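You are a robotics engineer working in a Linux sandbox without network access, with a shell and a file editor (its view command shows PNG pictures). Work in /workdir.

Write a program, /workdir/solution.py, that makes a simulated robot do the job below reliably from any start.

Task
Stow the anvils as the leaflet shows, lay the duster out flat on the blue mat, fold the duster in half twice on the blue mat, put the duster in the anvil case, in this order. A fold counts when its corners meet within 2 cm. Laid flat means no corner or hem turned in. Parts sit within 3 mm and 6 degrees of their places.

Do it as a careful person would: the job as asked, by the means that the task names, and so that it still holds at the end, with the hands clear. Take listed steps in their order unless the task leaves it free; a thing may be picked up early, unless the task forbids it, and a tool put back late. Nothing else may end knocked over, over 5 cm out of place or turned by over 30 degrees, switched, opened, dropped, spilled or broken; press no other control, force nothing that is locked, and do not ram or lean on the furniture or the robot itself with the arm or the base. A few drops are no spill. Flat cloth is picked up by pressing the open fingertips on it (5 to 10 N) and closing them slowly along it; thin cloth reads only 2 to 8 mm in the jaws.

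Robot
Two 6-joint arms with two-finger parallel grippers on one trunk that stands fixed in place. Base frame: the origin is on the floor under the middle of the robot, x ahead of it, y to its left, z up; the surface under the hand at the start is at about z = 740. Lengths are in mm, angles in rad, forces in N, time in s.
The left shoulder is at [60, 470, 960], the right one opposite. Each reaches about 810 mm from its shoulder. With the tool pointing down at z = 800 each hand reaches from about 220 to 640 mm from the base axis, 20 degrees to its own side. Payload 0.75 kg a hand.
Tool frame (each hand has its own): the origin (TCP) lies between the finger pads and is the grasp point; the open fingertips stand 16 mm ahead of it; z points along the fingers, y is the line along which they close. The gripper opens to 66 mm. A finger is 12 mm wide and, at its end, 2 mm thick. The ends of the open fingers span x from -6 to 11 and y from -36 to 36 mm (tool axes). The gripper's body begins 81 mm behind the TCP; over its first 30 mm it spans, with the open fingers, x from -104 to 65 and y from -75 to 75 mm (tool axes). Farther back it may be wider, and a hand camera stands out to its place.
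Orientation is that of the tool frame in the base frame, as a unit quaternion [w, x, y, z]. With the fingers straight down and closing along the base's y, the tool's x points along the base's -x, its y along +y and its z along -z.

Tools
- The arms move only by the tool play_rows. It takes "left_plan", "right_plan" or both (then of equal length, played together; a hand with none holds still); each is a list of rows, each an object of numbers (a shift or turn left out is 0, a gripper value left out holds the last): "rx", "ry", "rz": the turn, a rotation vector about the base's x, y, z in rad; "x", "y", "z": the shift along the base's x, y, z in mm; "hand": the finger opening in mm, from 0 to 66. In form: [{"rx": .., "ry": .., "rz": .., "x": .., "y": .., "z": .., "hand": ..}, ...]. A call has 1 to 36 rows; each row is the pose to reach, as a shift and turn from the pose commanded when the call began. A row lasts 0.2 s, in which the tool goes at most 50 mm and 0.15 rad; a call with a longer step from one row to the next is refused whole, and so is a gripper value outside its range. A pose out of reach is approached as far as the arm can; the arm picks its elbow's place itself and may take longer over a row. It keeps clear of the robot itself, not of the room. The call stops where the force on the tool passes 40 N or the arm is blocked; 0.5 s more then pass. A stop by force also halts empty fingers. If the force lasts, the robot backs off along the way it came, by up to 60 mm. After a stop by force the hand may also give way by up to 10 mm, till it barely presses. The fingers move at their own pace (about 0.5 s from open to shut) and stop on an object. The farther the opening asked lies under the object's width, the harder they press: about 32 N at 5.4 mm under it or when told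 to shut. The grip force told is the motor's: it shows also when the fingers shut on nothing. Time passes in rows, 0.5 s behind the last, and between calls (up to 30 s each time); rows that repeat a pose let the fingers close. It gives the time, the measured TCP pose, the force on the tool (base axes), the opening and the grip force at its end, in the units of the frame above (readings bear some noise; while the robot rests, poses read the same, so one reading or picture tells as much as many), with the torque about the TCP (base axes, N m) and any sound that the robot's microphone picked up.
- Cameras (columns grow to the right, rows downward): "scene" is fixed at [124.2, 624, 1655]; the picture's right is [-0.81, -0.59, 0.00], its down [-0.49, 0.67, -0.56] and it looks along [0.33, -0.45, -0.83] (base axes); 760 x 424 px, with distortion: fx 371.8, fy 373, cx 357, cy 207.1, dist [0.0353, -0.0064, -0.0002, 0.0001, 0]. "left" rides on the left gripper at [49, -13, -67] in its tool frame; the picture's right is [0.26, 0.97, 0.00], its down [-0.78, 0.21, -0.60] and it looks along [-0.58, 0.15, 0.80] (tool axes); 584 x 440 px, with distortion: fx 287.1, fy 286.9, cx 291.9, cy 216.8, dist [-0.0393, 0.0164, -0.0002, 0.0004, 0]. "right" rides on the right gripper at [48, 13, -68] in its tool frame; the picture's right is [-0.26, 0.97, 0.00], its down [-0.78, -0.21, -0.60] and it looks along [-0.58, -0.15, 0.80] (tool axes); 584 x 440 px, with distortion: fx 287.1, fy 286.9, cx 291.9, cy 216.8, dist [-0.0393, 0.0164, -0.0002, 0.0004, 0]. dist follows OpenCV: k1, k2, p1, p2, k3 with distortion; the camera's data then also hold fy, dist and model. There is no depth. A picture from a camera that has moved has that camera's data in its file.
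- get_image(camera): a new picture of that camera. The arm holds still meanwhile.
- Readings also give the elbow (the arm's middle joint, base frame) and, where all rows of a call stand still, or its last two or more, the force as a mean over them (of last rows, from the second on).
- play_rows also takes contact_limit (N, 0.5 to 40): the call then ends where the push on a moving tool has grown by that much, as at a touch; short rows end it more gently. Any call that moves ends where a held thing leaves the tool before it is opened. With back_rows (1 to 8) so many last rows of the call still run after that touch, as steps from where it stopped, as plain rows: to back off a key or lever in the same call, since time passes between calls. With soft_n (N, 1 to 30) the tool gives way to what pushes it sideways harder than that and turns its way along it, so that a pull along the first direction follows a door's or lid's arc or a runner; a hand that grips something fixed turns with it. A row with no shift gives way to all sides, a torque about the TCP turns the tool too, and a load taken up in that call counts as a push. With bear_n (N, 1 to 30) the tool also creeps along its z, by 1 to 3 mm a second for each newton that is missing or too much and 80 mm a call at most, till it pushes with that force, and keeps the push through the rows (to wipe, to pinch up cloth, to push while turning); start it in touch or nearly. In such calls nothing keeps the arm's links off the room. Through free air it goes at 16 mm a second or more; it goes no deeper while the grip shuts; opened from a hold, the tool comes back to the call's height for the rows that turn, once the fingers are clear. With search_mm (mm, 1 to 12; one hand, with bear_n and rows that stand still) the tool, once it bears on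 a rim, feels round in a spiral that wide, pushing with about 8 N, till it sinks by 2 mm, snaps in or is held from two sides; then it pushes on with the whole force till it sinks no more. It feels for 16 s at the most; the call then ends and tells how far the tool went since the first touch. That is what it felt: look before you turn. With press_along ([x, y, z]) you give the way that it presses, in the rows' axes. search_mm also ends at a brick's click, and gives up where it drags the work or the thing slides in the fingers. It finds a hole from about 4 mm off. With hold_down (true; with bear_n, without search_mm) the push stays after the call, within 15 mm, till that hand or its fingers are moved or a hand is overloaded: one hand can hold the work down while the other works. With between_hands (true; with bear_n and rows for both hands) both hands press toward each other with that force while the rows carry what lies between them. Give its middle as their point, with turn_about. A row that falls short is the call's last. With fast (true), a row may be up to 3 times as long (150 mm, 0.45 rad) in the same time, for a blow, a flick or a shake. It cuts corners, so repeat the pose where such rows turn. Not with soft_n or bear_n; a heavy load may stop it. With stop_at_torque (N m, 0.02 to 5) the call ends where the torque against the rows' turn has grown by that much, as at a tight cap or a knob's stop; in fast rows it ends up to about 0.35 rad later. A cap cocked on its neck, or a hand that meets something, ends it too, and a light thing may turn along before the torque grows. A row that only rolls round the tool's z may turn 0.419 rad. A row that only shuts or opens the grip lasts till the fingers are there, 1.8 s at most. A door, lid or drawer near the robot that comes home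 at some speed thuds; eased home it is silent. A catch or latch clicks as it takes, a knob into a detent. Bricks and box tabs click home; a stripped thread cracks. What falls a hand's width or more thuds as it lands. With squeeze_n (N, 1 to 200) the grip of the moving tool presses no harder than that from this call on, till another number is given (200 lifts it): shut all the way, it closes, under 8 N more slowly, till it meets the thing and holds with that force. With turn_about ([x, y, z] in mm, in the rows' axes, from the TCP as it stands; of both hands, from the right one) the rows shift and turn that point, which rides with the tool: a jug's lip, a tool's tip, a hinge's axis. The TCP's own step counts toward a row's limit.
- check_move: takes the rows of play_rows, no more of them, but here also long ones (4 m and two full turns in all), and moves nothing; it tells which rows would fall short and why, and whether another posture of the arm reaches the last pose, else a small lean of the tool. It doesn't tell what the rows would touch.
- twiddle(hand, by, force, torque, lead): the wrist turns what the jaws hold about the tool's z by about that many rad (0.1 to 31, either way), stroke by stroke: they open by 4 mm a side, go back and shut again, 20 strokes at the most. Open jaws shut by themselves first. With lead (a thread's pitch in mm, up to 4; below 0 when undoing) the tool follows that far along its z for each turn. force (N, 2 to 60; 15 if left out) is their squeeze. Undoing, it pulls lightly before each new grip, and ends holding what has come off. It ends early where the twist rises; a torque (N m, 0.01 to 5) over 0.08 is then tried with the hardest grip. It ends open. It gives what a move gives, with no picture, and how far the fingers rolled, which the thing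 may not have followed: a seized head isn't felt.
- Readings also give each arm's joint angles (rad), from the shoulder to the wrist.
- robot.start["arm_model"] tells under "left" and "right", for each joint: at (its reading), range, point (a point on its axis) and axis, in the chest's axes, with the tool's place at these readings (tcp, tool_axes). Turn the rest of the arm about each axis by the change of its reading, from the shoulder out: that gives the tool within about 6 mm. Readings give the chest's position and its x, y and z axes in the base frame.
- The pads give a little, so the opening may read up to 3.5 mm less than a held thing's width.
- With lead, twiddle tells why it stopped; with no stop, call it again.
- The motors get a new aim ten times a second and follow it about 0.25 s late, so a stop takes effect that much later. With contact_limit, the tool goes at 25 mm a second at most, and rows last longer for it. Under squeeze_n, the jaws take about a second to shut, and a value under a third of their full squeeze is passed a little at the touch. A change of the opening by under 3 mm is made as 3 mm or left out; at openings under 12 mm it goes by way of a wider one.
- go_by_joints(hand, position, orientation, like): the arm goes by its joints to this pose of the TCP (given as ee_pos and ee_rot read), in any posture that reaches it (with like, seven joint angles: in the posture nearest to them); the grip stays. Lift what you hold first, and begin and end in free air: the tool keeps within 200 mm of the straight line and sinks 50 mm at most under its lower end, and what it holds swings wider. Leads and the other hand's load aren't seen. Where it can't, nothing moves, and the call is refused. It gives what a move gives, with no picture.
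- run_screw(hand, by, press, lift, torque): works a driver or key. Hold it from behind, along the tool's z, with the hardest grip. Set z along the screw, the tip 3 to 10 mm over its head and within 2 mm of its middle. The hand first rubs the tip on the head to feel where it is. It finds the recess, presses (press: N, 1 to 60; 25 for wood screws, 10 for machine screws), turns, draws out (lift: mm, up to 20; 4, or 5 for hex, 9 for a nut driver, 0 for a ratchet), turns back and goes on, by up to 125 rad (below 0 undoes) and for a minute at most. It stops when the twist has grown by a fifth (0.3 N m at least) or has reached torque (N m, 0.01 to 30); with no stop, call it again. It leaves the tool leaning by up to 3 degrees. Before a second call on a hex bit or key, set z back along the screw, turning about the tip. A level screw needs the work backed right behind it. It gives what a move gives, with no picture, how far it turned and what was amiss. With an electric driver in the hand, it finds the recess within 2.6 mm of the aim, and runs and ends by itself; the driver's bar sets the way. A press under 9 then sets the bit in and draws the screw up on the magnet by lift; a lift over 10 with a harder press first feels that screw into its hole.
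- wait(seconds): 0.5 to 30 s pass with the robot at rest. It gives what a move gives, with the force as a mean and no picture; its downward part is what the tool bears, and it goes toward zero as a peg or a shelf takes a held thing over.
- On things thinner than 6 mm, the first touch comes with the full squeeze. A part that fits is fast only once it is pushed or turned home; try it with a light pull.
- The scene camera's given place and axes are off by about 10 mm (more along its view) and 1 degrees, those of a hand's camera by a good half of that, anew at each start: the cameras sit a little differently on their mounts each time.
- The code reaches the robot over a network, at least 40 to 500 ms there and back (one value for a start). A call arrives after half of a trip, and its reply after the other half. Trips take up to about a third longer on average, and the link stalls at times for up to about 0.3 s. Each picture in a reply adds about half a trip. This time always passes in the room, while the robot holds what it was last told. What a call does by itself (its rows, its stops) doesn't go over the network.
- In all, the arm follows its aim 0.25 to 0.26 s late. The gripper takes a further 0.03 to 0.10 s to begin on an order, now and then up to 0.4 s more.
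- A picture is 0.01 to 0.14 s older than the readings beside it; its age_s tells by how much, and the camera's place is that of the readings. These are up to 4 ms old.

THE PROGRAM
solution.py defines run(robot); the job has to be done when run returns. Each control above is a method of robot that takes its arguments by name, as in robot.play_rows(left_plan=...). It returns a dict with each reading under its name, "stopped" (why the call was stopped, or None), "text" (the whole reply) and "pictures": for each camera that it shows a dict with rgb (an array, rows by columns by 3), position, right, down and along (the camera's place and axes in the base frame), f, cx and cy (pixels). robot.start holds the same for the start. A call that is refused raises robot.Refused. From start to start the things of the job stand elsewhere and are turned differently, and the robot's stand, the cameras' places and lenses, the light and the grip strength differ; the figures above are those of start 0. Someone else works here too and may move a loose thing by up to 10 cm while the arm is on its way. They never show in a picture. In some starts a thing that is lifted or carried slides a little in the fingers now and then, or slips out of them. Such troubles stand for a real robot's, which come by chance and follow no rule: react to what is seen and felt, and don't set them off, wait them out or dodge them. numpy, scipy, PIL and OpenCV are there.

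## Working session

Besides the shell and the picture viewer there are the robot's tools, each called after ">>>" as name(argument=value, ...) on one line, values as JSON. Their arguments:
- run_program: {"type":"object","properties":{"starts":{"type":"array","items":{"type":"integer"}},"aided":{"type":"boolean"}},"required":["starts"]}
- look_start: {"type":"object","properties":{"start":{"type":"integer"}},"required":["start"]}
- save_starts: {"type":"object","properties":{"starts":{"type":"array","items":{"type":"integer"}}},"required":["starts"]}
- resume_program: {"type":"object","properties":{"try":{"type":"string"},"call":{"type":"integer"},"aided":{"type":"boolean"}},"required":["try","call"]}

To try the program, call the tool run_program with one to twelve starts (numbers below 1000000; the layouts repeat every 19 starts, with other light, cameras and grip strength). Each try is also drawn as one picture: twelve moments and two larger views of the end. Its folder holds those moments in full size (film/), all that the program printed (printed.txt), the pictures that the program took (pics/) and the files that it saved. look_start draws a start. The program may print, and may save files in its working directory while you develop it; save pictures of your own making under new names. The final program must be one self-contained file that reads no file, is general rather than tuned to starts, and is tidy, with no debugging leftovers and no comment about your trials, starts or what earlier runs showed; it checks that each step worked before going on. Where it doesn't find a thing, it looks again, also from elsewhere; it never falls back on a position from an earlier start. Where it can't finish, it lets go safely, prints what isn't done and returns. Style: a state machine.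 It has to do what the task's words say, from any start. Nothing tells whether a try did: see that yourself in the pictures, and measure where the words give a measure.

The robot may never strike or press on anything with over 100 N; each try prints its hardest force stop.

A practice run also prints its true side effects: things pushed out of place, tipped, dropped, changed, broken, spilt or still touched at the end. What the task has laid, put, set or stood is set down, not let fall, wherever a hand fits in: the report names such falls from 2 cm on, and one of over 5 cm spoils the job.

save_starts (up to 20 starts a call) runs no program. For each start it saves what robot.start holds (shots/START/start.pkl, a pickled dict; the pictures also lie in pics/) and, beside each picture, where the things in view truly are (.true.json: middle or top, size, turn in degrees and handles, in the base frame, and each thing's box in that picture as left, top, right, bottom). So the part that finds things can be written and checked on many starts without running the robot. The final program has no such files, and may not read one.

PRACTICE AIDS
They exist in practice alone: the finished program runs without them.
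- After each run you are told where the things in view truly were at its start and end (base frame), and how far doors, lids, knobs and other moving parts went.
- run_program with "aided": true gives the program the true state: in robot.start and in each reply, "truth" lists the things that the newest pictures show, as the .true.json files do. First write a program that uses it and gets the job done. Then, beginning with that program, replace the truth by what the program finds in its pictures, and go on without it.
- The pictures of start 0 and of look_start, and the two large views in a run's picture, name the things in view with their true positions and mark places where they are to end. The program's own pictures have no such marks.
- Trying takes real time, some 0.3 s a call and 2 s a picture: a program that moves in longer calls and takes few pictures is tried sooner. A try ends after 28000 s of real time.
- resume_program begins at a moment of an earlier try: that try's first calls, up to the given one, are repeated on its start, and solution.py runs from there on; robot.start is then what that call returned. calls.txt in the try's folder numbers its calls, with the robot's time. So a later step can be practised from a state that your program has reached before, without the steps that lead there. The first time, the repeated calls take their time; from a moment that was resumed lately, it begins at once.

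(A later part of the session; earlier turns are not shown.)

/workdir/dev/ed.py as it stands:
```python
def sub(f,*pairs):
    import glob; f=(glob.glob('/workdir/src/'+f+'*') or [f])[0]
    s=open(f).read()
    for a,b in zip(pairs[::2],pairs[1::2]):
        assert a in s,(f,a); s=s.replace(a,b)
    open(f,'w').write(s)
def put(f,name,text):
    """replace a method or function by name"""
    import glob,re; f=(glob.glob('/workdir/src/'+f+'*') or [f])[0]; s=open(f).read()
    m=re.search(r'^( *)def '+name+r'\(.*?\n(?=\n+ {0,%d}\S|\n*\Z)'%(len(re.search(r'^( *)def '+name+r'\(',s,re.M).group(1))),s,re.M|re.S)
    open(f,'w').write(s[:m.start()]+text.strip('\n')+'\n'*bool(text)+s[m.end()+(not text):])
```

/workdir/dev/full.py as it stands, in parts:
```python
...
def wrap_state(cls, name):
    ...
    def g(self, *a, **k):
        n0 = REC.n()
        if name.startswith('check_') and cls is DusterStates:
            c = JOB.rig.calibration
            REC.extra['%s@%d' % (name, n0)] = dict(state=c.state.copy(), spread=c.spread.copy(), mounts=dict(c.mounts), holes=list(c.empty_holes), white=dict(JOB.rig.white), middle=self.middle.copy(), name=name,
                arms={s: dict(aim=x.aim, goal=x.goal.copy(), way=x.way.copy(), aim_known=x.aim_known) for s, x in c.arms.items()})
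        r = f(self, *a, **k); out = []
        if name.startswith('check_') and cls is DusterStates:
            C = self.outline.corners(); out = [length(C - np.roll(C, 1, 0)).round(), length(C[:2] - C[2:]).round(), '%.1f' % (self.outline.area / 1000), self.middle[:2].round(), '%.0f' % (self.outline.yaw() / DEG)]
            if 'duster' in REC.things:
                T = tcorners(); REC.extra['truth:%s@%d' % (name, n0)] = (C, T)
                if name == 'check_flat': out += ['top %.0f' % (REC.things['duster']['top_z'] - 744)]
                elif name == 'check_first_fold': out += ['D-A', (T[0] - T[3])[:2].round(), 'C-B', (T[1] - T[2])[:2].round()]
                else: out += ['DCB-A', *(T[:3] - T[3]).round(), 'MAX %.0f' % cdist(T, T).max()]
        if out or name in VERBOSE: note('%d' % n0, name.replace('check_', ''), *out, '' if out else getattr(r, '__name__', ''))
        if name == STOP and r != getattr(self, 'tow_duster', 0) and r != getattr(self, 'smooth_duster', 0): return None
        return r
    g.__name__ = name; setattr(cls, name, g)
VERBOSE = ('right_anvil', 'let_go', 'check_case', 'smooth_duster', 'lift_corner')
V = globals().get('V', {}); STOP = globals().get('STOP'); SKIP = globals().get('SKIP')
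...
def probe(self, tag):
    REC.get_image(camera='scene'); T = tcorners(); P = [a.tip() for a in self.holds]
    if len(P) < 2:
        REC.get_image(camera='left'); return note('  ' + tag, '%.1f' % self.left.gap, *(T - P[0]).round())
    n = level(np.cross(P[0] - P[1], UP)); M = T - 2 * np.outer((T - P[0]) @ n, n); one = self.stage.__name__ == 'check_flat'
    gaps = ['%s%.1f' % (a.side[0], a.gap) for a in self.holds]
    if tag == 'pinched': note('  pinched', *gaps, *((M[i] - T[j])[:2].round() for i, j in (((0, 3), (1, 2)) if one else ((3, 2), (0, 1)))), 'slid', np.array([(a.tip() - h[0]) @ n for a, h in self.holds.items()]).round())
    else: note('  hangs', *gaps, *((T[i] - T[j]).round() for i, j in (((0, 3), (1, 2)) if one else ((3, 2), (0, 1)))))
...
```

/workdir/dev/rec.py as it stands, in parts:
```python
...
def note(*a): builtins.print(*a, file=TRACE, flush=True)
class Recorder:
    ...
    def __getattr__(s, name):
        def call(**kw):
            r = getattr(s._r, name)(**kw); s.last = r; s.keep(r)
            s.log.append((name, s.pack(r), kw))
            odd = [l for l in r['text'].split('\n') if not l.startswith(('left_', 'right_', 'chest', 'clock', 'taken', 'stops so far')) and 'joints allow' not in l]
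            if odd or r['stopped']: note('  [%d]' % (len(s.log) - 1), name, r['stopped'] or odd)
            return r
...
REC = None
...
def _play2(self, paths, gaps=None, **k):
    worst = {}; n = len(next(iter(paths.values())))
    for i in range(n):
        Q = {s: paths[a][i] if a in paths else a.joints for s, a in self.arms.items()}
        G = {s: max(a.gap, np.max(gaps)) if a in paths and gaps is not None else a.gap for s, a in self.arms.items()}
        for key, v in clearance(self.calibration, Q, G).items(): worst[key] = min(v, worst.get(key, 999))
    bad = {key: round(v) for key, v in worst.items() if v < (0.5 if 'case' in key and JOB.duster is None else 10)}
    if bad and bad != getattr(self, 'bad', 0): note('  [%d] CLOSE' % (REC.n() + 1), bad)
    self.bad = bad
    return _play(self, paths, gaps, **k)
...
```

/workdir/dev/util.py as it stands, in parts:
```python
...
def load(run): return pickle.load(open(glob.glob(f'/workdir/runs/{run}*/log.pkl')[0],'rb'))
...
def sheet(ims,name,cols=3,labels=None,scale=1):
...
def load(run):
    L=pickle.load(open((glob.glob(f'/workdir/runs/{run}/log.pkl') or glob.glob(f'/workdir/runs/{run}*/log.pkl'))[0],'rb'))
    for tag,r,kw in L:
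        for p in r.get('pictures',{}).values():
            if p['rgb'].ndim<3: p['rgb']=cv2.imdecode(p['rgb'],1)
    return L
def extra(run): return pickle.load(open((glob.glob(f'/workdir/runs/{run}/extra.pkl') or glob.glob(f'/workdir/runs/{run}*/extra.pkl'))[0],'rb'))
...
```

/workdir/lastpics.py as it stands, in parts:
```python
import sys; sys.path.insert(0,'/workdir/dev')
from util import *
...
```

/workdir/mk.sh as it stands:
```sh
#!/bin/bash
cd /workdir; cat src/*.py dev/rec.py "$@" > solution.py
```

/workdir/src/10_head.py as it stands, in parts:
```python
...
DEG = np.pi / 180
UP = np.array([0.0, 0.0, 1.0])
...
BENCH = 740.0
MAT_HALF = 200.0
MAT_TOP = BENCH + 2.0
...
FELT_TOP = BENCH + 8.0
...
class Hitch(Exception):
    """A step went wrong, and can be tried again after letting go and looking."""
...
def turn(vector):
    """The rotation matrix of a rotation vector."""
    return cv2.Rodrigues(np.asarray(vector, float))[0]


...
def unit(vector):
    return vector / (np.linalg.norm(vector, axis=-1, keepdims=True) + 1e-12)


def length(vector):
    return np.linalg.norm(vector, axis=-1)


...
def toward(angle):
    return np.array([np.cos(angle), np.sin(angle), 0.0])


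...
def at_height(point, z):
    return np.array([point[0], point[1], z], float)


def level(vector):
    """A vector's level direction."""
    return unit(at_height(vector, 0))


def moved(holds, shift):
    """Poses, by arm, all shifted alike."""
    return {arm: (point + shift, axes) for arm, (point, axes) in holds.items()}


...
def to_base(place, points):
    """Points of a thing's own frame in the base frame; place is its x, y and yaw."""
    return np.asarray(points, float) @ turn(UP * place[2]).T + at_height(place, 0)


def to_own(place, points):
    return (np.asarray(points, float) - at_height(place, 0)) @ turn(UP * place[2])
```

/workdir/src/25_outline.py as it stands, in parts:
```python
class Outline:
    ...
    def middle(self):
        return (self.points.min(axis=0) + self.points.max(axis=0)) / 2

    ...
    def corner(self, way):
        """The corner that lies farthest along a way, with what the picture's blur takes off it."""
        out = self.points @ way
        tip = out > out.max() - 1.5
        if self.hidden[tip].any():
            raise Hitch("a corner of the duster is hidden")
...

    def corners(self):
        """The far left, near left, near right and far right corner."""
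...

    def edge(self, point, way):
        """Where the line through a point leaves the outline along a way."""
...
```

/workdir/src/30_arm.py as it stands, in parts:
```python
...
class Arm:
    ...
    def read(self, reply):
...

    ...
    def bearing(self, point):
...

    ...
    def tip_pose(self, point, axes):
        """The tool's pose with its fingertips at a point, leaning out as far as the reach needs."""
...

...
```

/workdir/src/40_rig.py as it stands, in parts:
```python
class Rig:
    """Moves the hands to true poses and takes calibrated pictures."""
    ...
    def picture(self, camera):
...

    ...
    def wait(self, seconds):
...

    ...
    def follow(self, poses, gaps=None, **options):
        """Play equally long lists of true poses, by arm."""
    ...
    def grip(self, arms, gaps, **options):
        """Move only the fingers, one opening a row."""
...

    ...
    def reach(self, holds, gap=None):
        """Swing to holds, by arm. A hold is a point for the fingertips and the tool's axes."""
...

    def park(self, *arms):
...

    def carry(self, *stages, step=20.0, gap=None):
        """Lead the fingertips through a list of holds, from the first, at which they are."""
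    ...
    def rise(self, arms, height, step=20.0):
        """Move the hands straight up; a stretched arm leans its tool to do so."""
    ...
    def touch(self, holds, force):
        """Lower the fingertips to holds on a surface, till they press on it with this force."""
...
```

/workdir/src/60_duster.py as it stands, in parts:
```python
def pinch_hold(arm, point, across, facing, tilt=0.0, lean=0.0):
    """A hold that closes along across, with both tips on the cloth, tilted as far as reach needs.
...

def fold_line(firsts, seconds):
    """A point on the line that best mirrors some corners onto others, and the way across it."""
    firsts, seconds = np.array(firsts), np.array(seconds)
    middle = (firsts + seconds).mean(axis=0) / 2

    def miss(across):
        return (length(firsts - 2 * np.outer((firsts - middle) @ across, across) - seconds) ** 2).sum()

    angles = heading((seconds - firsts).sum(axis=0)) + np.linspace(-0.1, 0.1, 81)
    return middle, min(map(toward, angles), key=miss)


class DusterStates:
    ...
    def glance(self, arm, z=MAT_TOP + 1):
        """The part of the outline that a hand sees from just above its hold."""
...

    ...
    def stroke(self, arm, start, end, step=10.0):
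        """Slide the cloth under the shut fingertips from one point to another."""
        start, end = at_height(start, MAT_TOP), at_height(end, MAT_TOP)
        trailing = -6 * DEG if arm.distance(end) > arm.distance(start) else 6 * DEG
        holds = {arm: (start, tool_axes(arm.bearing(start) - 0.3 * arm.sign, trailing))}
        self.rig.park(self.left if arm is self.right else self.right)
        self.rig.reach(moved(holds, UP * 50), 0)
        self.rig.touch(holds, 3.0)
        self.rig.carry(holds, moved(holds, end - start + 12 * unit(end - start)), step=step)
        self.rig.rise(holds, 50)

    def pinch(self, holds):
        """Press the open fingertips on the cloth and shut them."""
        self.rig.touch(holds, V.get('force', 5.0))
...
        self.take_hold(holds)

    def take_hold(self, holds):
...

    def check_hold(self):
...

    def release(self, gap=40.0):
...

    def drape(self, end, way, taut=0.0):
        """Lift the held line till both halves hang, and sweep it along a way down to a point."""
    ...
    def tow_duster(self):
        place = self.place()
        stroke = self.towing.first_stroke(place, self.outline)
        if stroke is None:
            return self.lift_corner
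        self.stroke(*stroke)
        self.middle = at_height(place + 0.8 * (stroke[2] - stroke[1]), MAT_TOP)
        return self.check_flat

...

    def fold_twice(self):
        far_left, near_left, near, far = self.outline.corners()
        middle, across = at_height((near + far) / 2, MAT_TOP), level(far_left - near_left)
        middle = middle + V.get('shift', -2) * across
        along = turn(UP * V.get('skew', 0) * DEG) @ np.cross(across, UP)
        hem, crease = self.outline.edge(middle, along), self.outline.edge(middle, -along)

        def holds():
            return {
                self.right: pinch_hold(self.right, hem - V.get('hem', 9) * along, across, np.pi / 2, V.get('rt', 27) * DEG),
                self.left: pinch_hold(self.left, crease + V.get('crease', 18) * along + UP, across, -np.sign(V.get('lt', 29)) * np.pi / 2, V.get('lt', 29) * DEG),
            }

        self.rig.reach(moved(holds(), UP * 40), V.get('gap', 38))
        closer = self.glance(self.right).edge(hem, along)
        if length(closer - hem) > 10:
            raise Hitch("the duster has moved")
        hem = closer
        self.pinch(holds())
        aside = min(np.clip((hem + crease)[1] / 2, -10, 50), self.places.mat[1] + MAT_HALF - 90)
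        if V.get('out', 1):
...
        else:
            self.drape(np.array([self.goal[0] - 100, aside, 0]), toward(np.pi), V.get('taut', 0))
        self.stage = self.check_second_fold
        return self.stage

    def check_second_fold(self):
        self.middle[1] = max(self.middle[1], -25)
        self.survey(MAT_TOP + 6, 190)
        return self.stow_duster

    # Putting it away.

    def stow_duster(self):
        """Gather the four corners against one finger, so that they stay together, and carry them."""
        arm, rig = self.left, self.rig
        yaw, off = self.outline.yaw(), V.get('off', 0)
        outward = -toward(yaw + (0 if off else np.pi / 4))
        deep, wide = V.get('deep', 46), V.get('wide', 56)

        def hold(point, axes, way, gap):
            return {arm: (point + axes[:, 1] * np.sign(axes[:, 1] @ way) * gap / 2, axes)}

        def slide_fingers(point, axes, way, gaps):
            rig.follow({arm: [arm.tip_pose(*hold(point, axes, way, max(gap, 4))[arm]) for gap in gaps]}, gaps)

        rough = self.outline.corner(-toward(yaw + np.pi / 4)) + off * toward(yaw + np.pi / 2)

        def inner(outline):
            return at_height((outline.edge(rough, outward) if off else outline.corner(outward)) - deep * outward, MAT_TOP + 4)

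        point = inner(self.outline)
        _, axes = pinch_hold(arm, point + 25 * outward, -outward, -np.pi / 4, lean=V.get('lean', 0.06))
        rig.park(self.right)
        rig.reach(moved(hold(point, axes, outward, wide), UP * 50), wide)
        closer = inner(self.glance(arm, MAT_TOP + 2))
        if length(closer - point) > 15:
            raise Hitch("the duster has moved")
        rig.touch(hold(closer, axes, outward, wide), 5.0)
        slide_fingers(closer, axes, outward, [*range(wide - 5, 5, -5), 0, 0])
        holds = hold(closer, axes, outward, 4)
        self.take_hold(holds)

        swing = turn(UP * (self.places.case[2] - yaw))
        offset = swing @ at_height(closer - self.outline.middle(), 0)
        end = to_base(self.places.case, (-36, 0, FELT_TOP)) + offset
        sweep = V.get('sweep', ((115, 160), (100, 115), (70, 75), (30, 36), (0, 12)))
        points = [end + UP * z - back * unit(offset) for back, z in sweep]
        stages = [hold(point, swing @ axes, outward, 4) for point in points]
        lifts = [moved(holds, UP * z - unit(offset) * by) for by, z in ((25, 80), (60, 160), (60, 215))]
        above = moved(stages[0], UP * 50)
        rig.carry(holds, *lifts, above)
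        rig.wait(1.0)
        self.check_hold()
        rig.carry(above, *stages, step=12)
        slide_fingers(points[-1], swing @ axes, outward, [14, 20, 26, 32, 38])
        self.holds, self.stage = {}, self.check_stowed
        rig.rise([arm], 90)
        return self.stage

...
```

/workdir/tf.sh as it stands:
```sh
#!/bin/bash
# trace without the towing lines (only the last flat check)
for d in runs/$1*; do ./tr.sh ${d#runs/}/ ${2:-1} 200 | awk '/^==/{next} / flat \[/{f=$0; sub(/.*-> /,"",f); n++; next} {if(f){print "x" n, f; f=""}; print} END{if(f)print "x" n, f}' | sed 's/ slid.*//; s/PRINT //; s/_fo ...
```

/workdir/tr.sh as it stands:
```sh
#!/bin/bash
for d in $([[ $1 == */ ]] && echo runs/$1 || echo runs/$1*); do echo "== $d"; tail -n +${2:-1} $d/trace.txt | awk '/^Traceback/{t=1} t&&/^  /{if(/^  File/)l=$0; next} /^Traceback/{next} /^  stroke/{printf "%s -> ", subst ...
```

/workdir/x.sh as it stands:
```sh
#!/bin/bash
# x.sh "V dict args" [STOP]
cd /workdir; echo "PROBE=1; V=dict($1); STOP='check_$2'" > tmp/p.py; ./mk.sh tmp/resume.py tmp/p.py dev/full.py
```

```bash
cd /workdir && python - <<'E'
import sys; sys.path.insert(0,'/workdir/dev')
from ed import *
sub('60',"self.rig.touch(holds, 3.0)","self.rig.touch(holds, 6.0)",
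"        self.rig.grip(holds, [*range(round(max(arm.gap for arm in holds)) - 4, 5, -4), 0, 0] if V.get('slow', 1) else [0, 0])\n","        self.rig.grip(holds, [0, 0])\n",
"V.get('shift', -2)","V.get('shift', -4)")
put('60','lift_corner','''    def lift_corners(self):
        """Carry the left corners over the mat's edge, so that the near one leads."""
        arm, (far, near) = self.right, self.outline.corners()[:2]
        along = level(far - near)
        inward = np.cross(along, UP)
        lacks = -to_own(self.places.mat, (far, near))[:, 1] - MAT_HALF
        lifts = [(near + 30 * along, (V.get('lift', 75) + lacks[1]) * np.array([-0.4, 1, 0]))]
        if lacks[0] < lacks[1] + 25:
            lifts.insert(0, (far - 30 * along, (55 + lacks[0]) * np.array([-0.15, 1, 0])))

        def hold(hem):
            point = at_height(hem + 14 * inward, BENCH + 1)
            return {arm: pinch_hold(arm, point, inward, arm.bearing(point), lean=2.5 * DEG)}

        for hem, shift in lifts:
            self.rig.reach(moved(hold(hem), UP * 60), 40)
            holds = hold(self.glance(arm).edge(hem, -inward))
            self.pinch(holds)
            path = (0, 5, 28), 0.6 * shift + UP * 30, shift + UP * 8
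            self.rig.carry(holds, *(moved(holds, np.array(by)) for by in path), step=10)
            self.release(56)
            self.middle = self.middle + shift / 2
        return self.check_flat
''')
sub('60','return self.lift_corner\n','return self.lift_corners\n')
put('60','stow_duster','''    def stow_duster(self):
        """Gather the four corners against one finger, so that they stay together, and carry them."""
        arm, rig = self.left, self.rig
        yaw, off = self.outline.yaw(), V.get('off', 30)
        outward = -toward(yaw + (0 if off else np.pi / 4))
        deep, wide = V.get('deep', 50), V.get('wide', 60)

        def hold(point, axes, gap):
            way = axes[:, 1] * np.sign(axes[:, 1] @ outward)
            lean = turn(np.cross(UP, way) * min(V.get('thick', 5.5) / gap, V.get('lean', 0.3)))
            return {arm: (point + way * gap - lean @ way * gap / 2, lean @ axes)}

        def slide_fingers(point, axes, gaps):
            rig.follow({arm: [arm.tip_pose(*hold(point, axes, max(gap, 6))[arm]) for gap in gaps]}, gaps)

        rough = self.outline.corner(-toward(yaw + np.pi / 4)) + off * toward(yaw + np.pi / 2)

        def inner(outline):
            return at_height((outline.edge(rough, outward) if off else outline.corner(outward)) - deep * outward, MAT_TOP - 1)

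        point = inner(self.outline)
        _, axes = pinch_hold(arm, point + 10 * outward, -outward, -np.pi / 4)
        rig.park(self.right)
        rig.reach(moved(hold(point, axes, wide), UP * 50), wide)
        closer = inner(self.glance(arm, MAT_TOP + 2))
        if length(closer - point) > 15:
            raise Hitch("the duster has moved")
        rig.touch(hold(closer, axes, wide), 8.0)
        slide_fingers(closer, axes, [*range(wide - 5, 5, -5), 0, 0])
        holds = hold(closer, axes, 6)
        self.take_hold(holds)

        swing = turn(UP * (self.places.case[2] - yaw))
        offset = swing @ at_height(closer - self.outline.middle(), 0)
        end = to_base(self.places.case, (-36, -6, FELT_TOP)) + offset
        sweep = V.get('sweep', ((115, 160), (100, 115), (70, 75), (30, 36), (0, 12)))
        points = [end + UP * z - back * unit(offset) for back, z in sweep]
        stages = [hold(point, swing @ axes, 6) for point in points]
        lifts = [moved(holds, UP * z - unit(offset) * by) for by, z in ((25, 80), (60, 160), (60, 215))]
        above = moved(stages[0], UP * 50)
        rig.carry(holds, *lifts, above)
        rig.wait(1.0)
        self.check_hold()
        rig.carry(above, *stages, step=12)
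        slide_fingers(points[-1], swing @ axes, [14, 20, 26, 32, 38, 44])
        self.holds, self.stage = {}, self.check_stowed
        rig.rise([arm], 90)
        return self.stage
''')
s=open('/workdir/dev/full.py').read()
s=s.replace("'lift_corner')","'lift_corners')")
s=s.replace("        REC.get_image(camera='left'); return note('  ' + tag, '%.1f' % self.left.gap, *(T - P[0]).round())\n","        if self.left in self.holds: REC.get_image(camera='left'); tag == 'hangs' and note('  ' + tag, '%.1f' % self.left.gap, (T - P[0])[:, 2].round())\n        return\n")
s=s.replace("    if tag == 'pinched': note(","    if one: return\n    if tag == 'hangs': REC.get_image(camera='left'); REC.get_image(camera='right')\n    if tag == 'pinched': note(")
s=s.replace("elif name == 'check_first_fold': out += [","elif name == 'check_first_fold': out = [out[2], ").replace("else: out += ['DCB-A', *(T[:3] - T[3]).round(),","else: out = [*out[2:], 'DCB-A', *(T[:3] - T[3])[:, :2].round(), 't%.0f' % (REC.things['duster']['top_z'] - 744),")
s=s.replace("out += ['top %.0f'","out = [*out[1:], 't%.0f'")
open('/workdir/dev/full.py','w').write(s)
s=open('/workdir/dev/rec.py').read()
s=s.replace("if odd or r['stopped']: note","if odd and not r['stopped']: note").replace("JOB.duster is None else 10)","JOB.duster is None else 10 if 'platform' not in key else 0)")
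open('/workdir/dev/rec.py','w').write(s)
E
cat > tmp/p.py <<'E'
SKIP=1; PROBE=1; V=dict(taut=5)
VS={(3,6,14):dict(off=0), (2,6,9):dict(crease=15), (5,14):dict(taut=9), (8,):dict(crease=24)}
E
./mk.sh tmp/p.py dev/full.py
```

```text
(no output)
```

>>> run_program(starts=[1,2,3,5,6,8,9,14], aided=true)

```text
start 1: the program ran to its end; ended at 262 s after 138 calls; force stops 1, the hardest at 40 N; side effects: none; picture: runs/044_start1/film.png
truly, at the start (base frame, mm): flat anvil middle [389.0, 484.0, 760.0], turned -168.0 degrees; vee anvil middle [293.0, 381.0, 763.0], turned -87.0 degrees; ball anvil middle [297.0, 320.0, 765.0], turned -93.0 degrees; spot anvil middle [302.0, 257.0, 767.0], turned 33.0 degrees; duster middle [490.0, -375.0, 734.0], its own corners [[356.0, -469.0, 668.0], [636.0, -471.0, 688.0], [619.0, -232.0, 741.0], [338.0, -255.0, 741.0]], 86% lying open; blue mat top [485.0, -25.0, 742.0], turned -90.0 degrees; anvil case top [488.0, 295.0, 748.0], turned -90.0 degrees; anvil case middle [525.0, 295.0, 760.0], turned -90.0 degrees; brass test panel middle [697.0, 630.0, 810.0], turned -90.0 degrees; red terminal nut middle [620.0, 645.0, 751.0], turned 90.0 degrees
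truly, at the end (base frame, mm): flat anvil middle [389.0, 484.0, 760.0], turned -168.0 degrees; vee anvil middle [293.0, 381.0, 763.0], turned -87.0 degrees; ball anvil middle [297.0, 320.0, 765.0], turned -93.0 degrees; spot anvil middle [302.0, 257.0, 767.0], turned 33.0 degrees; duster middle [475.0, -105.0, 747.0], its own corners [[383.0, -272.0, 741.0], [646.0, -189.0, 744.0], [543.0, -94.0, 757.0], [331.0, -36.0, 743.0]], 79% lying open; blue mat top [485.0, -25.0, 742.0], turned -90.0 degrees; anvil case top [488.0, 295.0, 748.0], turned -90.0 degrees; anvil case middle [525.0, 295.0, 760.0], turned -90.0 degrees

start 2: the program ran to its end; ended at 353 s after 139 calls; force stops 0; side effects: none; picture: runs/044_start2/film.png
truly, at the start (base frame, mm): flat anvil middle [375.0, 476.0, 760.0], turned 47.0 degrees; vee anvil middle [310.0, 388.0, 763.0], turned 111.0 degrees; ball anvil middle [336.0, 327.0, 765.0], turned -102.0 degrees; spot anvil middle [309.0, 252.0, 767.0], turned 49.0 degrees; duster middle [557.0, -354.0, 739.0], its own corners [[395.0, -478.0, 727.0], [673.0, -474.0, 687.0], [713.0, -237.0, 741.0], [434.0, -202.0, 743.0]], 98% lying open; blue mat top [485.0, -25.0, 742.0], turned -90.0 degrees; anvil case top [488.0, 295.0, 748.0], turned -90.0 degrees; anvil case middle [525.0, 295.0, 760.0], turned -90.0 degrees
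truly, at the end (base frame, mm): flat anvil middle [375.0, 476.0, 760.0], turned 47.0 degrees; vee anvil middle [310.0, 388.0, 763.0], turned 111.0 degrees; ball anvil middle [336.0, 327.0, 765.0], turned -102.0 degrees; spot anvil middle [309.0, 252.0, 767.0], turned 49.0 degrees; duster middle [444.0, -96.0, 750.0], its own corners [[321.0, -164.0, 745.0], [557.0, -163.0, 745.0], [566.0, -164.0, 744.0], [328.0, -162.0, 743.0]], 44% lying open; blue mat top [485.0, -25.0, 742.0], turned -90.0 degrees; anvil case top [488.0, 295.0, 748.0], turned -90.0 degrees; anvil case middle [525.0, 295.0, 760.0], turned -90.0 degrees

start 3: the program ran to its end; ended at 305 s after 154 calls; force stops 0; side effects: none; picture: runs/044_start3/film.png
truly, at the start (base frame, mm): flat anvil middle [303.0, 350.0, 760.0], turned -96.0 degrees; vee anvil middle [337.0, 555.0, 763.0], turned -157.0 degrees; ball anvil middle [510.0, 568.0, 765.0], turned 74.0 degrees; spot anvil middle [321.0, 433.0, 767.0], turned -15.0 degrees; duster middle [546.0, -207.0, 741.0], its own corners [[472.0, -396.0, 723.0], [729.0, -286.0, 742.0], [618.0, -25.0, 743.0], [361.0, -139.0, 741.0]], 100% lying open; blue mat top [485.0, 75.0, 742.0], turned -90.0 degrees; anvil case top [488.0, 395.0, 748.0], turned -90.0 degrees; anvil case middle [525.0, 395.0, 760.0], turned -90.0 degrees
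truly, at the end (base frame, mm): flat anvil middle [303.0, 350.0, 760.0], turned -96.0 degrees; vee anvil middle [337.0, 555.0, 763.0], turned -157.0 degrees; ball anvil middle [510.0, 568.0, 765.0], turned 74.0 degrees; spot anvil middle [321.0, 433.0, 767.0], turned -15.0 degrees; duster middle [436.0, 78.0, 744.0], its own corners [[285.0, -58.0, 743.0], [567.0, -58.0, 744.0], [583.0, 192.0, 743.0], [304.0, 220.0, 743.0]], 97% lying open; blue mat top [485.0, 75.0, 742.0], turned -90.0 degrees; anvil case top [488.0, 395.0, 748.0], turned -90.0 degrees; anvil case middle [525.0, 395.0, 760.0], turned -90.0 degrees

start 5: the program ran to its end; ended at 279 s after 118 calls; force stops 0; side effects: none; picture: runs/044_start5/film.png
truly, at the start (base frame, mm): flat anvil middle [332.0, 171.0, 760.0], turned -62.0 degrees; vee anvil middle [402.0, 380.0, 763.0], turned 86.0 degrees; ball anvil middle [464.0, 398.0, 765.0], turned 91.0 degrees; spot anvil middle [292.0, 108.0, 767.0], turned -96.0 degrees; duster middle [427.0, -396.0, 741.0], its own corners [[284.0, -545.0, 741.0], [565.0, -539.0, 742.0], [565.0, -256.0, 743.0], [284.0, -261.0, 743.0]], 100% lying open; blue mat top [485.0, -125.0, 742.0], turned -90.0 degrees; anvil case top [488.0, 195.0, 748.0], turned -90.0 degrees; anvil case middle [525.0, 195.0, 760.0], turned -90.0 degrees; leaflet middle [801.0, 82.0, 873.0], turned -88.0 degrees
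truly, at the end (base frame, mm): flat anvil middle [332.0, 171.0, 760.0], turned -62.0 degrees; vee anvil middle [402.0, 380.0, 763.0], turned 86.0 degrees; ball anvil middle [464.0, 398.0, 765.0], turned 91.0 degrees; spot anvil middle [292.0, 108.0, 767.0], turned -96.0 degrees; duster middle [502.0, 208.0, 762.0], its own corners [[446.0, 129.0, 764.0], [446.0, 177.0, 749.0], [451.0, 125.0, 750.0], [447.0, 131.0, 762.0]], 23% lying open; blue mat top [485.0, -125.0, 742.0], turned -90.0 degrees; anvil case top [488.0, 195.0, 748.0], turned -90.0 degrees; anvil case middle [525.0, 195.0, 760.0], turned -90.0 degrees

start 6: the program ran to its end; ended at 307 s after 153 calls; force stops 0; side effects: none; picture: runs/044_start6/film.png
truly, at the start (base frame, mm): flat anvil middle [343.0, 164.0, 760.0], turned -93.0 degrees; vee anvil middle [349.0, 400.0, 763.0], turned 170.0 degrees; ball anvil middle [328.0, 241.0, 765.0], turned -102.0 degrees; spot anvil middle [299.0, 110.0, 767.0], turned -85.0 degrees; duster middle [524.0, -404.0, 741.0], its own corners [[336.0, -491.0, 741.0], [600.0, -587.0, 734.0], [702.0, -324.0, 741.0], [439.0, -227.0, 743.0]], 100% lying open; blue mat top [485.0, -125.0, 742.0], turned -90.0 degrees; anvil case top [488.0, 195.0, 748.0], turned -90.0 degrees; anvil case middle [525.0, 195.0, 760.0], turned -90.0 degrees
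truly, at the end (base frame, mm): flat anvil middle [343.0, 164.0, 760.0], turned -93.0 degrees; vee anvil middle [349.0, 400.0, 763.0], turned 170.0 degrees; ball anvil middle [328.0, 241.0, 765.0], turned -102.0 degrees; spot anvil middle [299.0, 110.0, 767.0], turned -85.0 degrees; duster middle [488.0, 209.0, 758.0], its own corners [[472.0, 110.0, 764.0], [505.0, 135.0, 749.0], [458.0, 124.0, 749.0], [468.0, 131.0, 750.0]], 26% lying open; blue mat top [485.0, -125.0, 742.0], turned -90.0 degrees; anvil case top [488.0, 195.0, 748.0], turned -90.0 degrees; anvil case middle [525.0, 195.0, 760.0], turned -90.0 degrees

start 8: the program ran to its end; ended at 334 s after 148 calls; force stops 0; side effects: none; picture: runs/044_start8/film.png
truly, at the start (base frame, mm): flat anvil middle [300.0, 152.0, 760.0], turned -82.0 degrees; vee anvil middle [372.0, 379.0, 763.0], turned -30.0 degrees; ball anvil middle [335.0, 251.0, 765.0], turned 136.0 degrees; spot anvil middle [295.0, 94.0, 767.0], turned 74.0 degrees; duster middle [537.0, -457.0, 738.0], its own corners [[441.0, -576.0, 667.0], [709.0, -558.0, 742.0], [630.0, -286.0, 743.0], [361.0, -370.0, 741.0]], 96% lying open; blue mat top [485.0, -125.0, 742.0], turned -90.0 degrees; anvil case top [488.0, 195.0, 748.0], turned -90.0 degrees; anvil case middle [525.0, 195.0, 760.0], turned -90.0 degrees
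truly, at the end (base frame, mm): flat anvil middle [300.0, 152.0, 760.0], turned -82.0 degrees; vee anvil middle [372.0, 379.0, 763.0], turned -30.0 degrees; ball anvil middle [335.0, 251.0, 765.0], turned 136.0 degrees; duster middle [489.0, 197.0, 754.0], its own corners [[463.0, 110.0, 756.0], [438.0, 147.0, 749.0], [431.0, 120.0, 759.0], [462.0, 100.0, 761.0]], 31% lying open; blue mat top [485.0, -125.0, 742.0], turned -90.0 degrees; anvil case top [488.0, 195.0, 748.0], turned -90.0 degrees; anvil case middle [525.0, 195.0, 760.0], turned -90.0 degrees

start 9: the program ran to its end; ended at 283 s after 137 calls; force stops 0; side effects: none; picture: runs/044_start9/film.png
truly, at the start (base frame, mm): flat anvil middle [342.0, 278.0, 760.0], turned -99.0 degrees; vee anvil middle [309.0, 382.0, 763.0], turned 5.0 degrees; ball anvil middle [470.0, 454.0, 765.0], turned 21.0 degrees; spot anvil middle [347.0, 214.0, 767.0], turned -99.0 degrees; duster middle [445.0, -344.0, 740.0], its own corners [[287.0, -476.0, 734.0], [566.0, -481.0, 705.0], [597.0, -221.0, 744.0], [317.0, -195.0, 743.0]], 100% lying open; blue mat top [485.0, -25.0, 742.0], turned -90.0 degrees; anvil case top [488.0, 295.0, 748.0], turned -90.0 degrees; anvil case middle [525.0, 295.0, 760.0], turned -90.0 degrees
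truly, at the end (base frame, mm): flat anvil middle [342.0, 278.0, 760.0], turned -99.0 degrees; vee anvil middle [309.0, 382.0, 763.0], turned 5.0 degrees; ball anvil middle [470.0, 454.0, 765.0], turned 21.0 degrees; spot anvil middle [347.0, 214.0, 767.0], turned -99.0 degrees; duster middle [484.0, 302.0, 760.0], its own corners [[440.0, 219.0, 771.0], [448.0, 242.0, 754.0], [438.0, 234.0, 755.0], [444.0, 228.0, 761.0]], 23% lying open; blue mat top [485.0, -25.0, 742.0], turned -90.0 degrees; anvil case top [488.0, 295.0, 748.0], turned -90.0 degrees; anvil case middle [525.0, 295.0, 760.0], turned -90.0 degrees

start 14: the program ran to its end; ended at 235 s after 118 calls; force stops 0; side effects: none; picture: runs/044_start14/film.png
truly, at the start (base frame, mm): flat anvil middle [290.0, 165.0, 760.0], turned -98.0 degrees; vee anvil middle [392.0, 418.0, 763.0], turned 86.0 degrees; ball anvil middle [300.0, 245.0, 765.0], turned -101.0 degrees; spot anvil middle [346.0, 164.0, 767.0], turned -105.0 degrees; duster middle [553.0, -424.0, 740.0], its own corners [[365.0, -511.0, 741.0], [629.0, -587.0, 703.0], [732.0, -344.0, 741.0], [468.0, -247.0, 743.0]], 100% lying open; blue mat top [485.0, -125.0, 742.0], turned -90.0 degrees; anvil case top [488.0, 195.0, 748.0], turned -90.0 degrees; anvil case middle [525.0, 195.0, 760.0], turned -90.0 degrees
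truly, at the end (base frame, mm): flat anvil middle [290.0, 165.0, 760.0], turned -98.0 degrees; vee anvil middle [392.0, 418.0, 763.0], turned 86.0 degrees; ball anvil middle [300.0, 245.0, 765.0], turned -101.0 degrees; spot anvil middle [346.0, 164.0, 767.0], turned -105.0 degrees; duster middle [495.0, 198.0, 757.0], its own corners [[452.0, 120.0, 766.0], [465.0, 126.0, 749.0], [437.0, 135.0, 749.0], [452.0, 128.0, 749.0]], 26% lying open; blue mat top [485.0, -125.0, 742.0], turned -90.0 degrees; anvil case top [488.0, 195.0, 748.0], turned -90.0 degrees; anvil case middle [525.0, 195.0, 760.0], turned -90.0 degrees
```

```bash
cd /workdir && ./tf.sh 044 1 100
```

```text
layout 1
x1 9 flat [351 361] 62.3 [485 -356] 1 t1 
14 lift_corners check_flat
x2 31 flat [390 382] 70.2 [447 -271] -4 t15 
l [-122 124] 43@133 c0 -> 35 smooth_duster check_flat
x3 41 flat [381 378] 68.9 [413 -239] -9 t13 
48 smooth_duster tow_duster
x4 53 flat [379 381] 68.1 [445 -231] -5 t17 
l [-123 125] 45@132 c76 -> 57 smooth_duster check_flat
x5 64 flat [377 373] 67.6 [431 -222] -6 t17 
69 smooth_duster tow_duster
r [-0 122] 90@75 c38 -> [72] Hitch in tow_duster: stopped in row 10 (right hand): the force on the t
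72 let_go check_flat
x6 73 flat [357 358] 59.5 [439 -176] -12 t21 
l [-112 126] 68@129 c38 -> 78 smooth_duster check_flat
x7 83 flat [362 360] 60.8 [434 -171] -13 t18 
l [-120 126] 65@128 c38 -> 88 smooth_duster check_flat
x8 93 flat [344 361] 60.2 [402 -121] -16 t17 
98 smooth_duster tow_duster
x9 102 flat [354 366] 60.6 [407 -120] -10 t20 
106 smooth_duster tow_duster
x10 111 flat [348 369] 60.1 [419 -118] -4 t20 
115 smooth_duster tow_duster
x11 120 flat [330 381] 59.7 [452 -144] 8 t25 
124 smooth_duster tow_duster
x12 128 flat [318 373] 59.7 [484 -179] 27 t32 
132 smooth_duster tow_duster
r [-36 122] 60@97 c14 -> [137] Stopped: the step check_flat doesn't succeed.
layout 14 off=0 taut=9
x5 47 flat [398 397] 76.2 [435 -103] -4 t0 
l [121 122] 20@92 c5 -> [58] CLOSE {'left case': 9}
x6 59 flat [399 389] 74.9 [439 -93] 1 t9 
76 first 38.0 D-A [-4 -7] C-B [-3 -4] 
 pinched r2.1 l2.1 [1 22] [7 21]
 hangs r2.1 l2.1 [-23 -12 1] [-58 8 -2]
94 second 21.2 [447 -9] -1  [11 8] [-7 25] [-0 10] t31 MAX 26 
 hangs 3.5 [19 -210 -1 -2]
113 stowed 19.7 [502 206] 16  [0 -8] [13 -2] [-15 7] t30 MAX 29 
layout 2 crease=15
x8 86 flat [396 395] 75.9 [435 -61] -0 t2 
104 first 38.0 D-A [-5 -8] C-B [-3 -3] 
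 [114] Hitch in fold_twice: the fingers hold no cloth
114 let_go check_first
117 first 36.2 D-A [-9 -6] C-B [-3 -3] 
 pinched r2.6 l4.1 [-30 -11] [-17 -14]
 [128] Hitch in fold_twice: stopped in row 3 (right hand): the held thing left the tool; the command
128 let_go check_first
131 first 31.4 D-A [-7 -2] C-B [-9 1] 
 [138] Hitch in fold_twice: the duster has moved
 [138] Stopped: the duster has moved.
layout 3 off=0
x4 47 flat [400 389] 75.1 [448 -16] 1 t8 
l [-120 123] 36@138 c12 -> 51 smooth_duster check_flat
x7 82 flat [400 388] 74.8 [444 33] 1 t8 
l [-120 123] 37@137 c7 -> 86 smooth_duster check_flat
x9 103 flat [401 388] 75.4 [424 68] -3 t7 
l [120 123] 24@43 c5 -> 107 smooth_duster check_flat
x10 113 flat [400 387] 75.3 [432 72] -4 t8 
l [-121 123] 38@132 c5 -> 117 smooth_duster check_flat
x12 136 flat [398 395] 76.3 [424 76] -3 t0 
 [149] Hitch in fold_once: the fingers hold no cloth
149 let_go check_flat
 [152] Stopped: the step check_flat doesn't succeed.
layout 5 taut=9
x6 60 flat [400 392] 75.9 [428 -92] 0 t3 
78 first 38.1 D-A [-3 -9] C-B [-2 -3] 
 pinched r4.5 l3.2 [-3 13] [3 14]
 hangs r4.2 l1.9 [-20 5 1] [-22 13 -2]
97 second 19.6 [440 -9] 7  [2 9] [10 -11] [1 -10] t29 MAX 22 
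 hangs 10.9 [18 -212 -3 8]
113 stowed 19.3 [519 205] 0  [-1 -2] [-1 46] [4 -6] t57 MAX 52 
layout 6 off=0 crease=15
x5 57 flat [398 396] 76.2 [425 -105] -7 t0 
l [121 121] 30@89 c7 -> [67] CLOSE {'left case': 10}
x6 68 flat [401 387] 74.7 [429 -90] -0 t9 
r [114 -120] 38@-47 c7 -> 73 smooth_duster check_flat
x8 90 flat [396 396] 76.0 [440 -86] -1 t0 
109 first 37.9 D-A [-3 -10] C-B [-1 -2] 
 pinched r2.0 l3.1 [-4 10] [-4 5]
 hangs r2.0 l2.4 [-15 -5 4] [-37 -16 17]
128 second 20.8 [440 -7] -3  [11 6] [-18 33] [-2 7] t30 MAX 40 
 hangs 3.1 [16 -211 7 1]
 [147] CLOSE {'left case': 5}
148 stowed 19.1 [494 199] 35  [4 -21] [37 4] [-10 -7] t49 MAX 48 
layout 8 crease=24
x5 47 flat [399 394] 76.6 [453 -271] -1 t0 
r [122 -36] 60@-1 c19 -> [55] CLOSE {'right leaflet': 6}
x8 77 flat [398 396] 76.3 [423 -112] -4 t0 
l [121 122] 40@68 c5 -> [88] CLOSE {'left case': 10}
x9 89 flat [401 393] 75.8 [442 -88] 1 t5 
107 first 38.3 D-A [-14 11] C-B [-12 -3] 
 pinched r3.2 l3.2 [-29 -13] [-3 1]
 hangs r2.8 l2.4 [-18 -17 28] [-71 -26 35]
126 second 23.0 [442 10] -2  [5 17] [-31 52] [-27 21] t24 MAX 60 
 hangs 6.8 [15 -2 6 12]
143 stowed 23.6 [493 198] 16  [1 10] [-24 47] [-31 20] t34 MAX 54 
layout 9 crease=15
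x3 26 flat [398 362] 70.2 [454 -219] -15 t20 
l [-121 121] 63@125 c46 -> 30 smooth_duster check_flat
x8 77 flat [395 396] 75.7 [438 -58] 2 t1 
96 first 37.6 D-A [-3 -9] C-B [-2 -5] 
 pinched r2.4 l2.2 [-3 13] [1 13]
 hangs r2.4 l2.2 [-29 12 4] [-38 8 11]
115 second 20.0 [438 -8] 5  [6 -2] [-13 3] [-1 -13] t28 MAX 20 
 hangs 3.7 [14 -3 -9 6]
132 stowed 17.3 [489 293] 14  [-4 -9] [4 14] [-6 6] t35 MAX 30 
```

```bash
cd /workdir && cat > hang.py <<'E'
import sys; sys.path.insert(0,'/workdir/dev')
from util import *
ims=[];lab=[]
for r in sys.argv[1:]:
    L=load(r); X=extra(r); n2=[int(k.split('@')[1]) for k in X if isinstance(k,str) and k.startswith('check_second')][0]
    K=[n for n,l in enumerate(L) if l[1].get('pictures')]; i=[j for j,n in enumerate(K) if n>n2][0]
    for n in (K[i-5],K[i-1],K[i-2],K[i],K[-1]):
        (c,p),=L[n][1]['pictures'].items(); ims.append(p['rgb'][0:300,72:512]); lab.append(f"{r.split('start')[-1]}:{n}{c[0]}")
sheet(ims,'/workdir/tmp/a.png',5,lab,0.75)
E
python hang.py 044_start{5,6,9,14}
```

```text
(no output)
```

View /workdir/tmp/a.png

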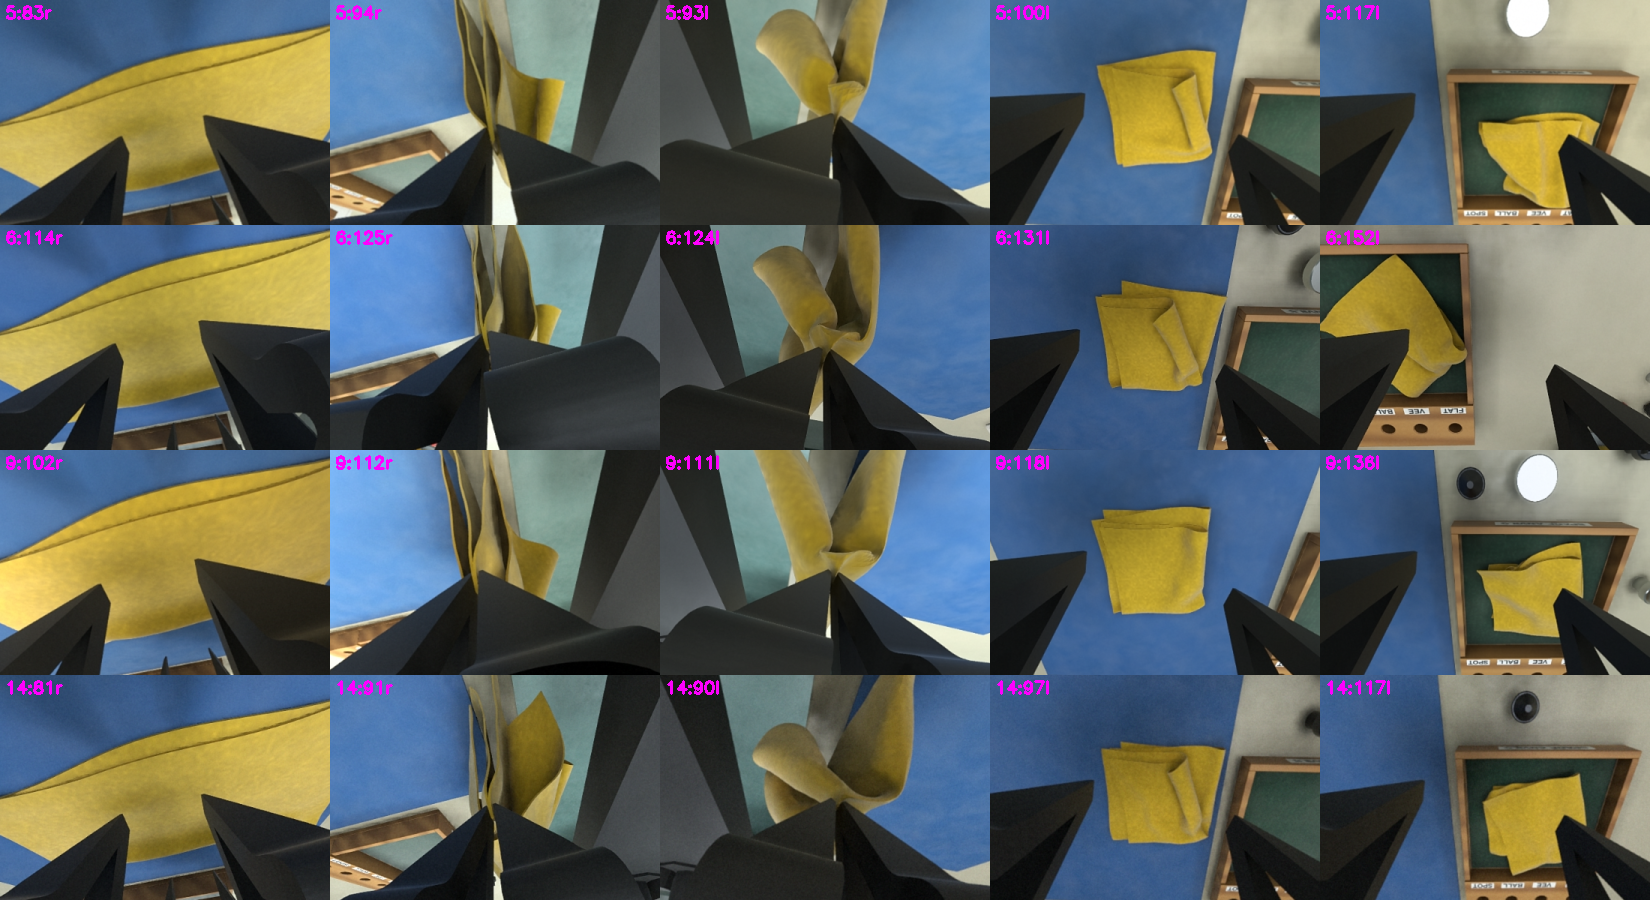

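```bash
cd /workdir && cat >> dev/full.py <<'E'
_grip = Rig.grip
def _grip2(self, arms, gaps, **k):
    film = V.get('film') and gaps[-1] == 0 and len(arms) == 2
    if film: REC.get_image(camera='left')
    _grip(self, arms, gaps, **k)
    if film: REC.get_image(camera='left')
Rig.grip = _grip2
E
cat > lp.py <<'E'
import sys; sys.path.insert(0,'/workdir/dev')
from util import *
# lp.py cols scale cam run:from ... : all pictures of a camera, cropped
ims=[];lab=[]
for a in sys.argv[4:]:
    a=a.split(':'); L=load(a[0])
    for n in range(int(a[1]),min(len(L),int(a[2])+1 if len(a)>2 else 999)):
      for cam,p in L[n][1].get('pictures',{}).items():
        if cam[0] in sys.argv[3]: ims.append(p['rgb'][0:300,72:512]); lab.append(f"{a[0][:3]}:{n}{cam[0]}")
sheet(ims,'/workdir/tmp/a.png',int(sys.argv[1]),lab,float(sys.argv[2]))
E
./x.sh "film=1,crease=7,shift=0" second_fold
```

```text
(no output)
```

>>> resume_program(try="037_start0", call=107, aided=true)

```text
start 0: the program ran to its end; ended at 276 s after 28 calls; force stops 0; side effects: none; picture: runs/045_start0/film.png
truly, at the start (base frame, mm): flat anvil middle [343.0, 333.0, 760.0], turned -102.0 degrees; vee anvil middle [315.0, 492.0, 763.0], turned 25.0 degrees; ball anvil middle [454.0, 553.0, 765.0], turned -93.0 degrees; spot anvil middle [284.0, 243.0, 767.0], turned -85.0 degrees; duster middle [484.0, -240.0, 741.0], its own corners [[300.0, -336.0, 741.0], [569.0, -420.0, 742.0], [658.0, -151.0, 743.0], [390.0, -67.0, 743.0]], 100% lying open; blue mat top [485.0, 25.0, 742.0], turned -90.0 degrees; anvil case top [488.0, 345.0, 748.0], turned -90.0 degrees; anvil case middle [525.0, 345.0, 760.0], turned -90.0 degrees
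truly, at the end (base frame, mm): flat anvil middle [343.0, 333.0, 760.0], turned -102.0 degrees; vee anvil middle [315.0, 492.0, 763.0], turned 25.0 degrees; ball anvil middle [454.0, 553.0, 765.0], turned -93.0 degrees; spot anvil middle [284.0, 243.0, 767.0], turned -85.0 degrees; duster middle [443.0, 32.0, 747.0], its own corners [[373.0, -34.0, 747.0], [391.0, -47.0, 743.0], [381.0, -36.0, 744.0], [376.0, -28.0, 746.0]], 27% lying open; blue mat top [485.0, 25.0, 742.0], turned -90.0 degrees; anvil case top [488.0, 345.0, 748.0], turned -90.0 degrees; anvil case middle [525.0, 345.0, 760.0], turned -90.0 degrees
```

```bash
cd /workdir && ./tr.sh 045 3; python lp.py 4 1 l 045:6
```

```text
== runs/045_start0
 pinched r3.9 l6.6 [-5 10] [3 8] slid [1 -2]
 hangs r3.5 l2.0 [-34 7 3] [-36 11 -4]
24 second_fold 19.1 [445 30] 3 DCB-A [-3 -6] [15 -19] [5 -8] t25 MAX 24 
```

View /workdir/tmp/a.png

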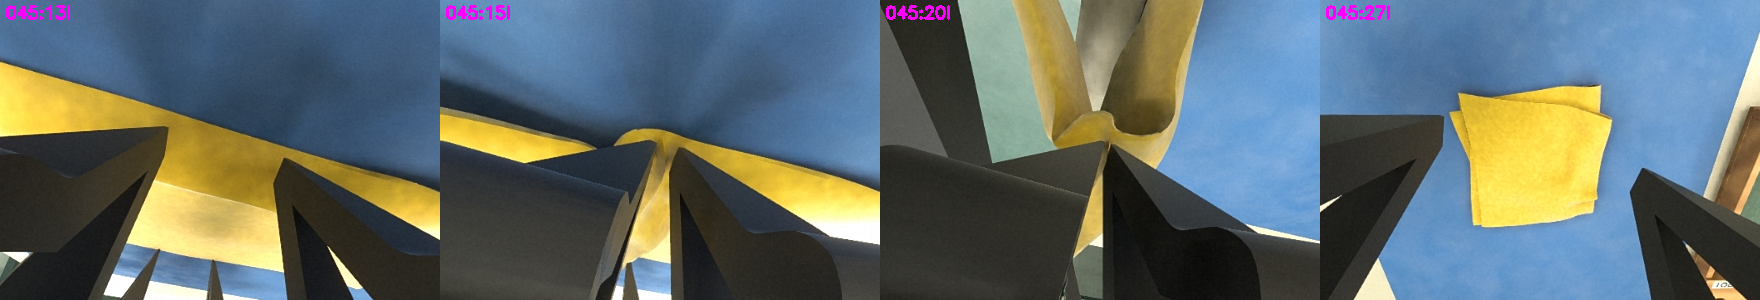

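```bash
cd /workdir && python - <<'E'
import sys; sys.path.insert(0,'/workdir/dev')
from ed import *
sub('60','''def fold_line(''','''def side_hold(point, axes, gap):
    """The hold of a leaning tool with the tip of its lower finger at a point."""
    return point + axes[:, 1] * np.copysign(max(gap, 4) / 2, axes[2, 1]), axes


def fold_line(''')
put('60','fold_twice','''    def fold_twice(self):
        rig, left, right = self.rig, self.left, self.right
        far_left, near_left, near, far = self.outline.corners()
        middle, across = at_height((near + far) / 2, MAT_TOP), level(far_left - near_left)
        middle = middle + V.get('shift', 0) * across
        along = turn(UP * V.get('skew', 0) * DEG) @ np.cross(across, UP)
        hem, crease = self.outline.edge(middle, along), self.outline.edge(middle, -along)
        crease, axes = pinch_hold(left, crease + V.get('crease', 2) * along, along, 0.0, lean=V.get('ll', 35) * DEG)
        gap = 38

        def holds(gap):
            return {
                right: pinch_hold(right, hem - V.get('hem', 9) * along, across, np.pi / 2, V.get('rt', 22) * DEG),
                left: side_hold(crease, axes, gap),
            }

        rig.reach(moved(holds(gap), UP * 40), gap)
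        closer = self.glance(right).edge(hem, along)
        if length(closer - hem) > 10:
            raise Hitch("the duster has moved")
        hem = closer
        rig.touch(holds(gap), 5.0)
        if V.get('film'): rig.picture('left')
        gaps = [*range(gap - 6, 5, -6), 0, 0]
        rig.follow({left: [left.tip_pose(*holds(each)[left]) for each in gaps]}, gaps)
        rig.grip([right], [0, 0])
        if V.get('film'): rig.picture('left')
        self.take_hold(holds(0))
        aside = min(np.clip((hem + crease)[1] / 2, -10, 50), self.places.mat[1] + MAT_HALF - 100)
        if V.get('out', 1):
            self.drape(np.array([V.get('end', 505), aside, 0]), toward(0), V.get('taut', 0))
        else:
            self.drape(np.array([self.goal[0] - 100, aside, 0]), toward(np.pi), V.get('taut', 0))
        self.stage = self.check_second_fold
        return self.stage
''')
E
./x.sh "film=1,taut=-3" second_fold
```

```text
(no output)
```

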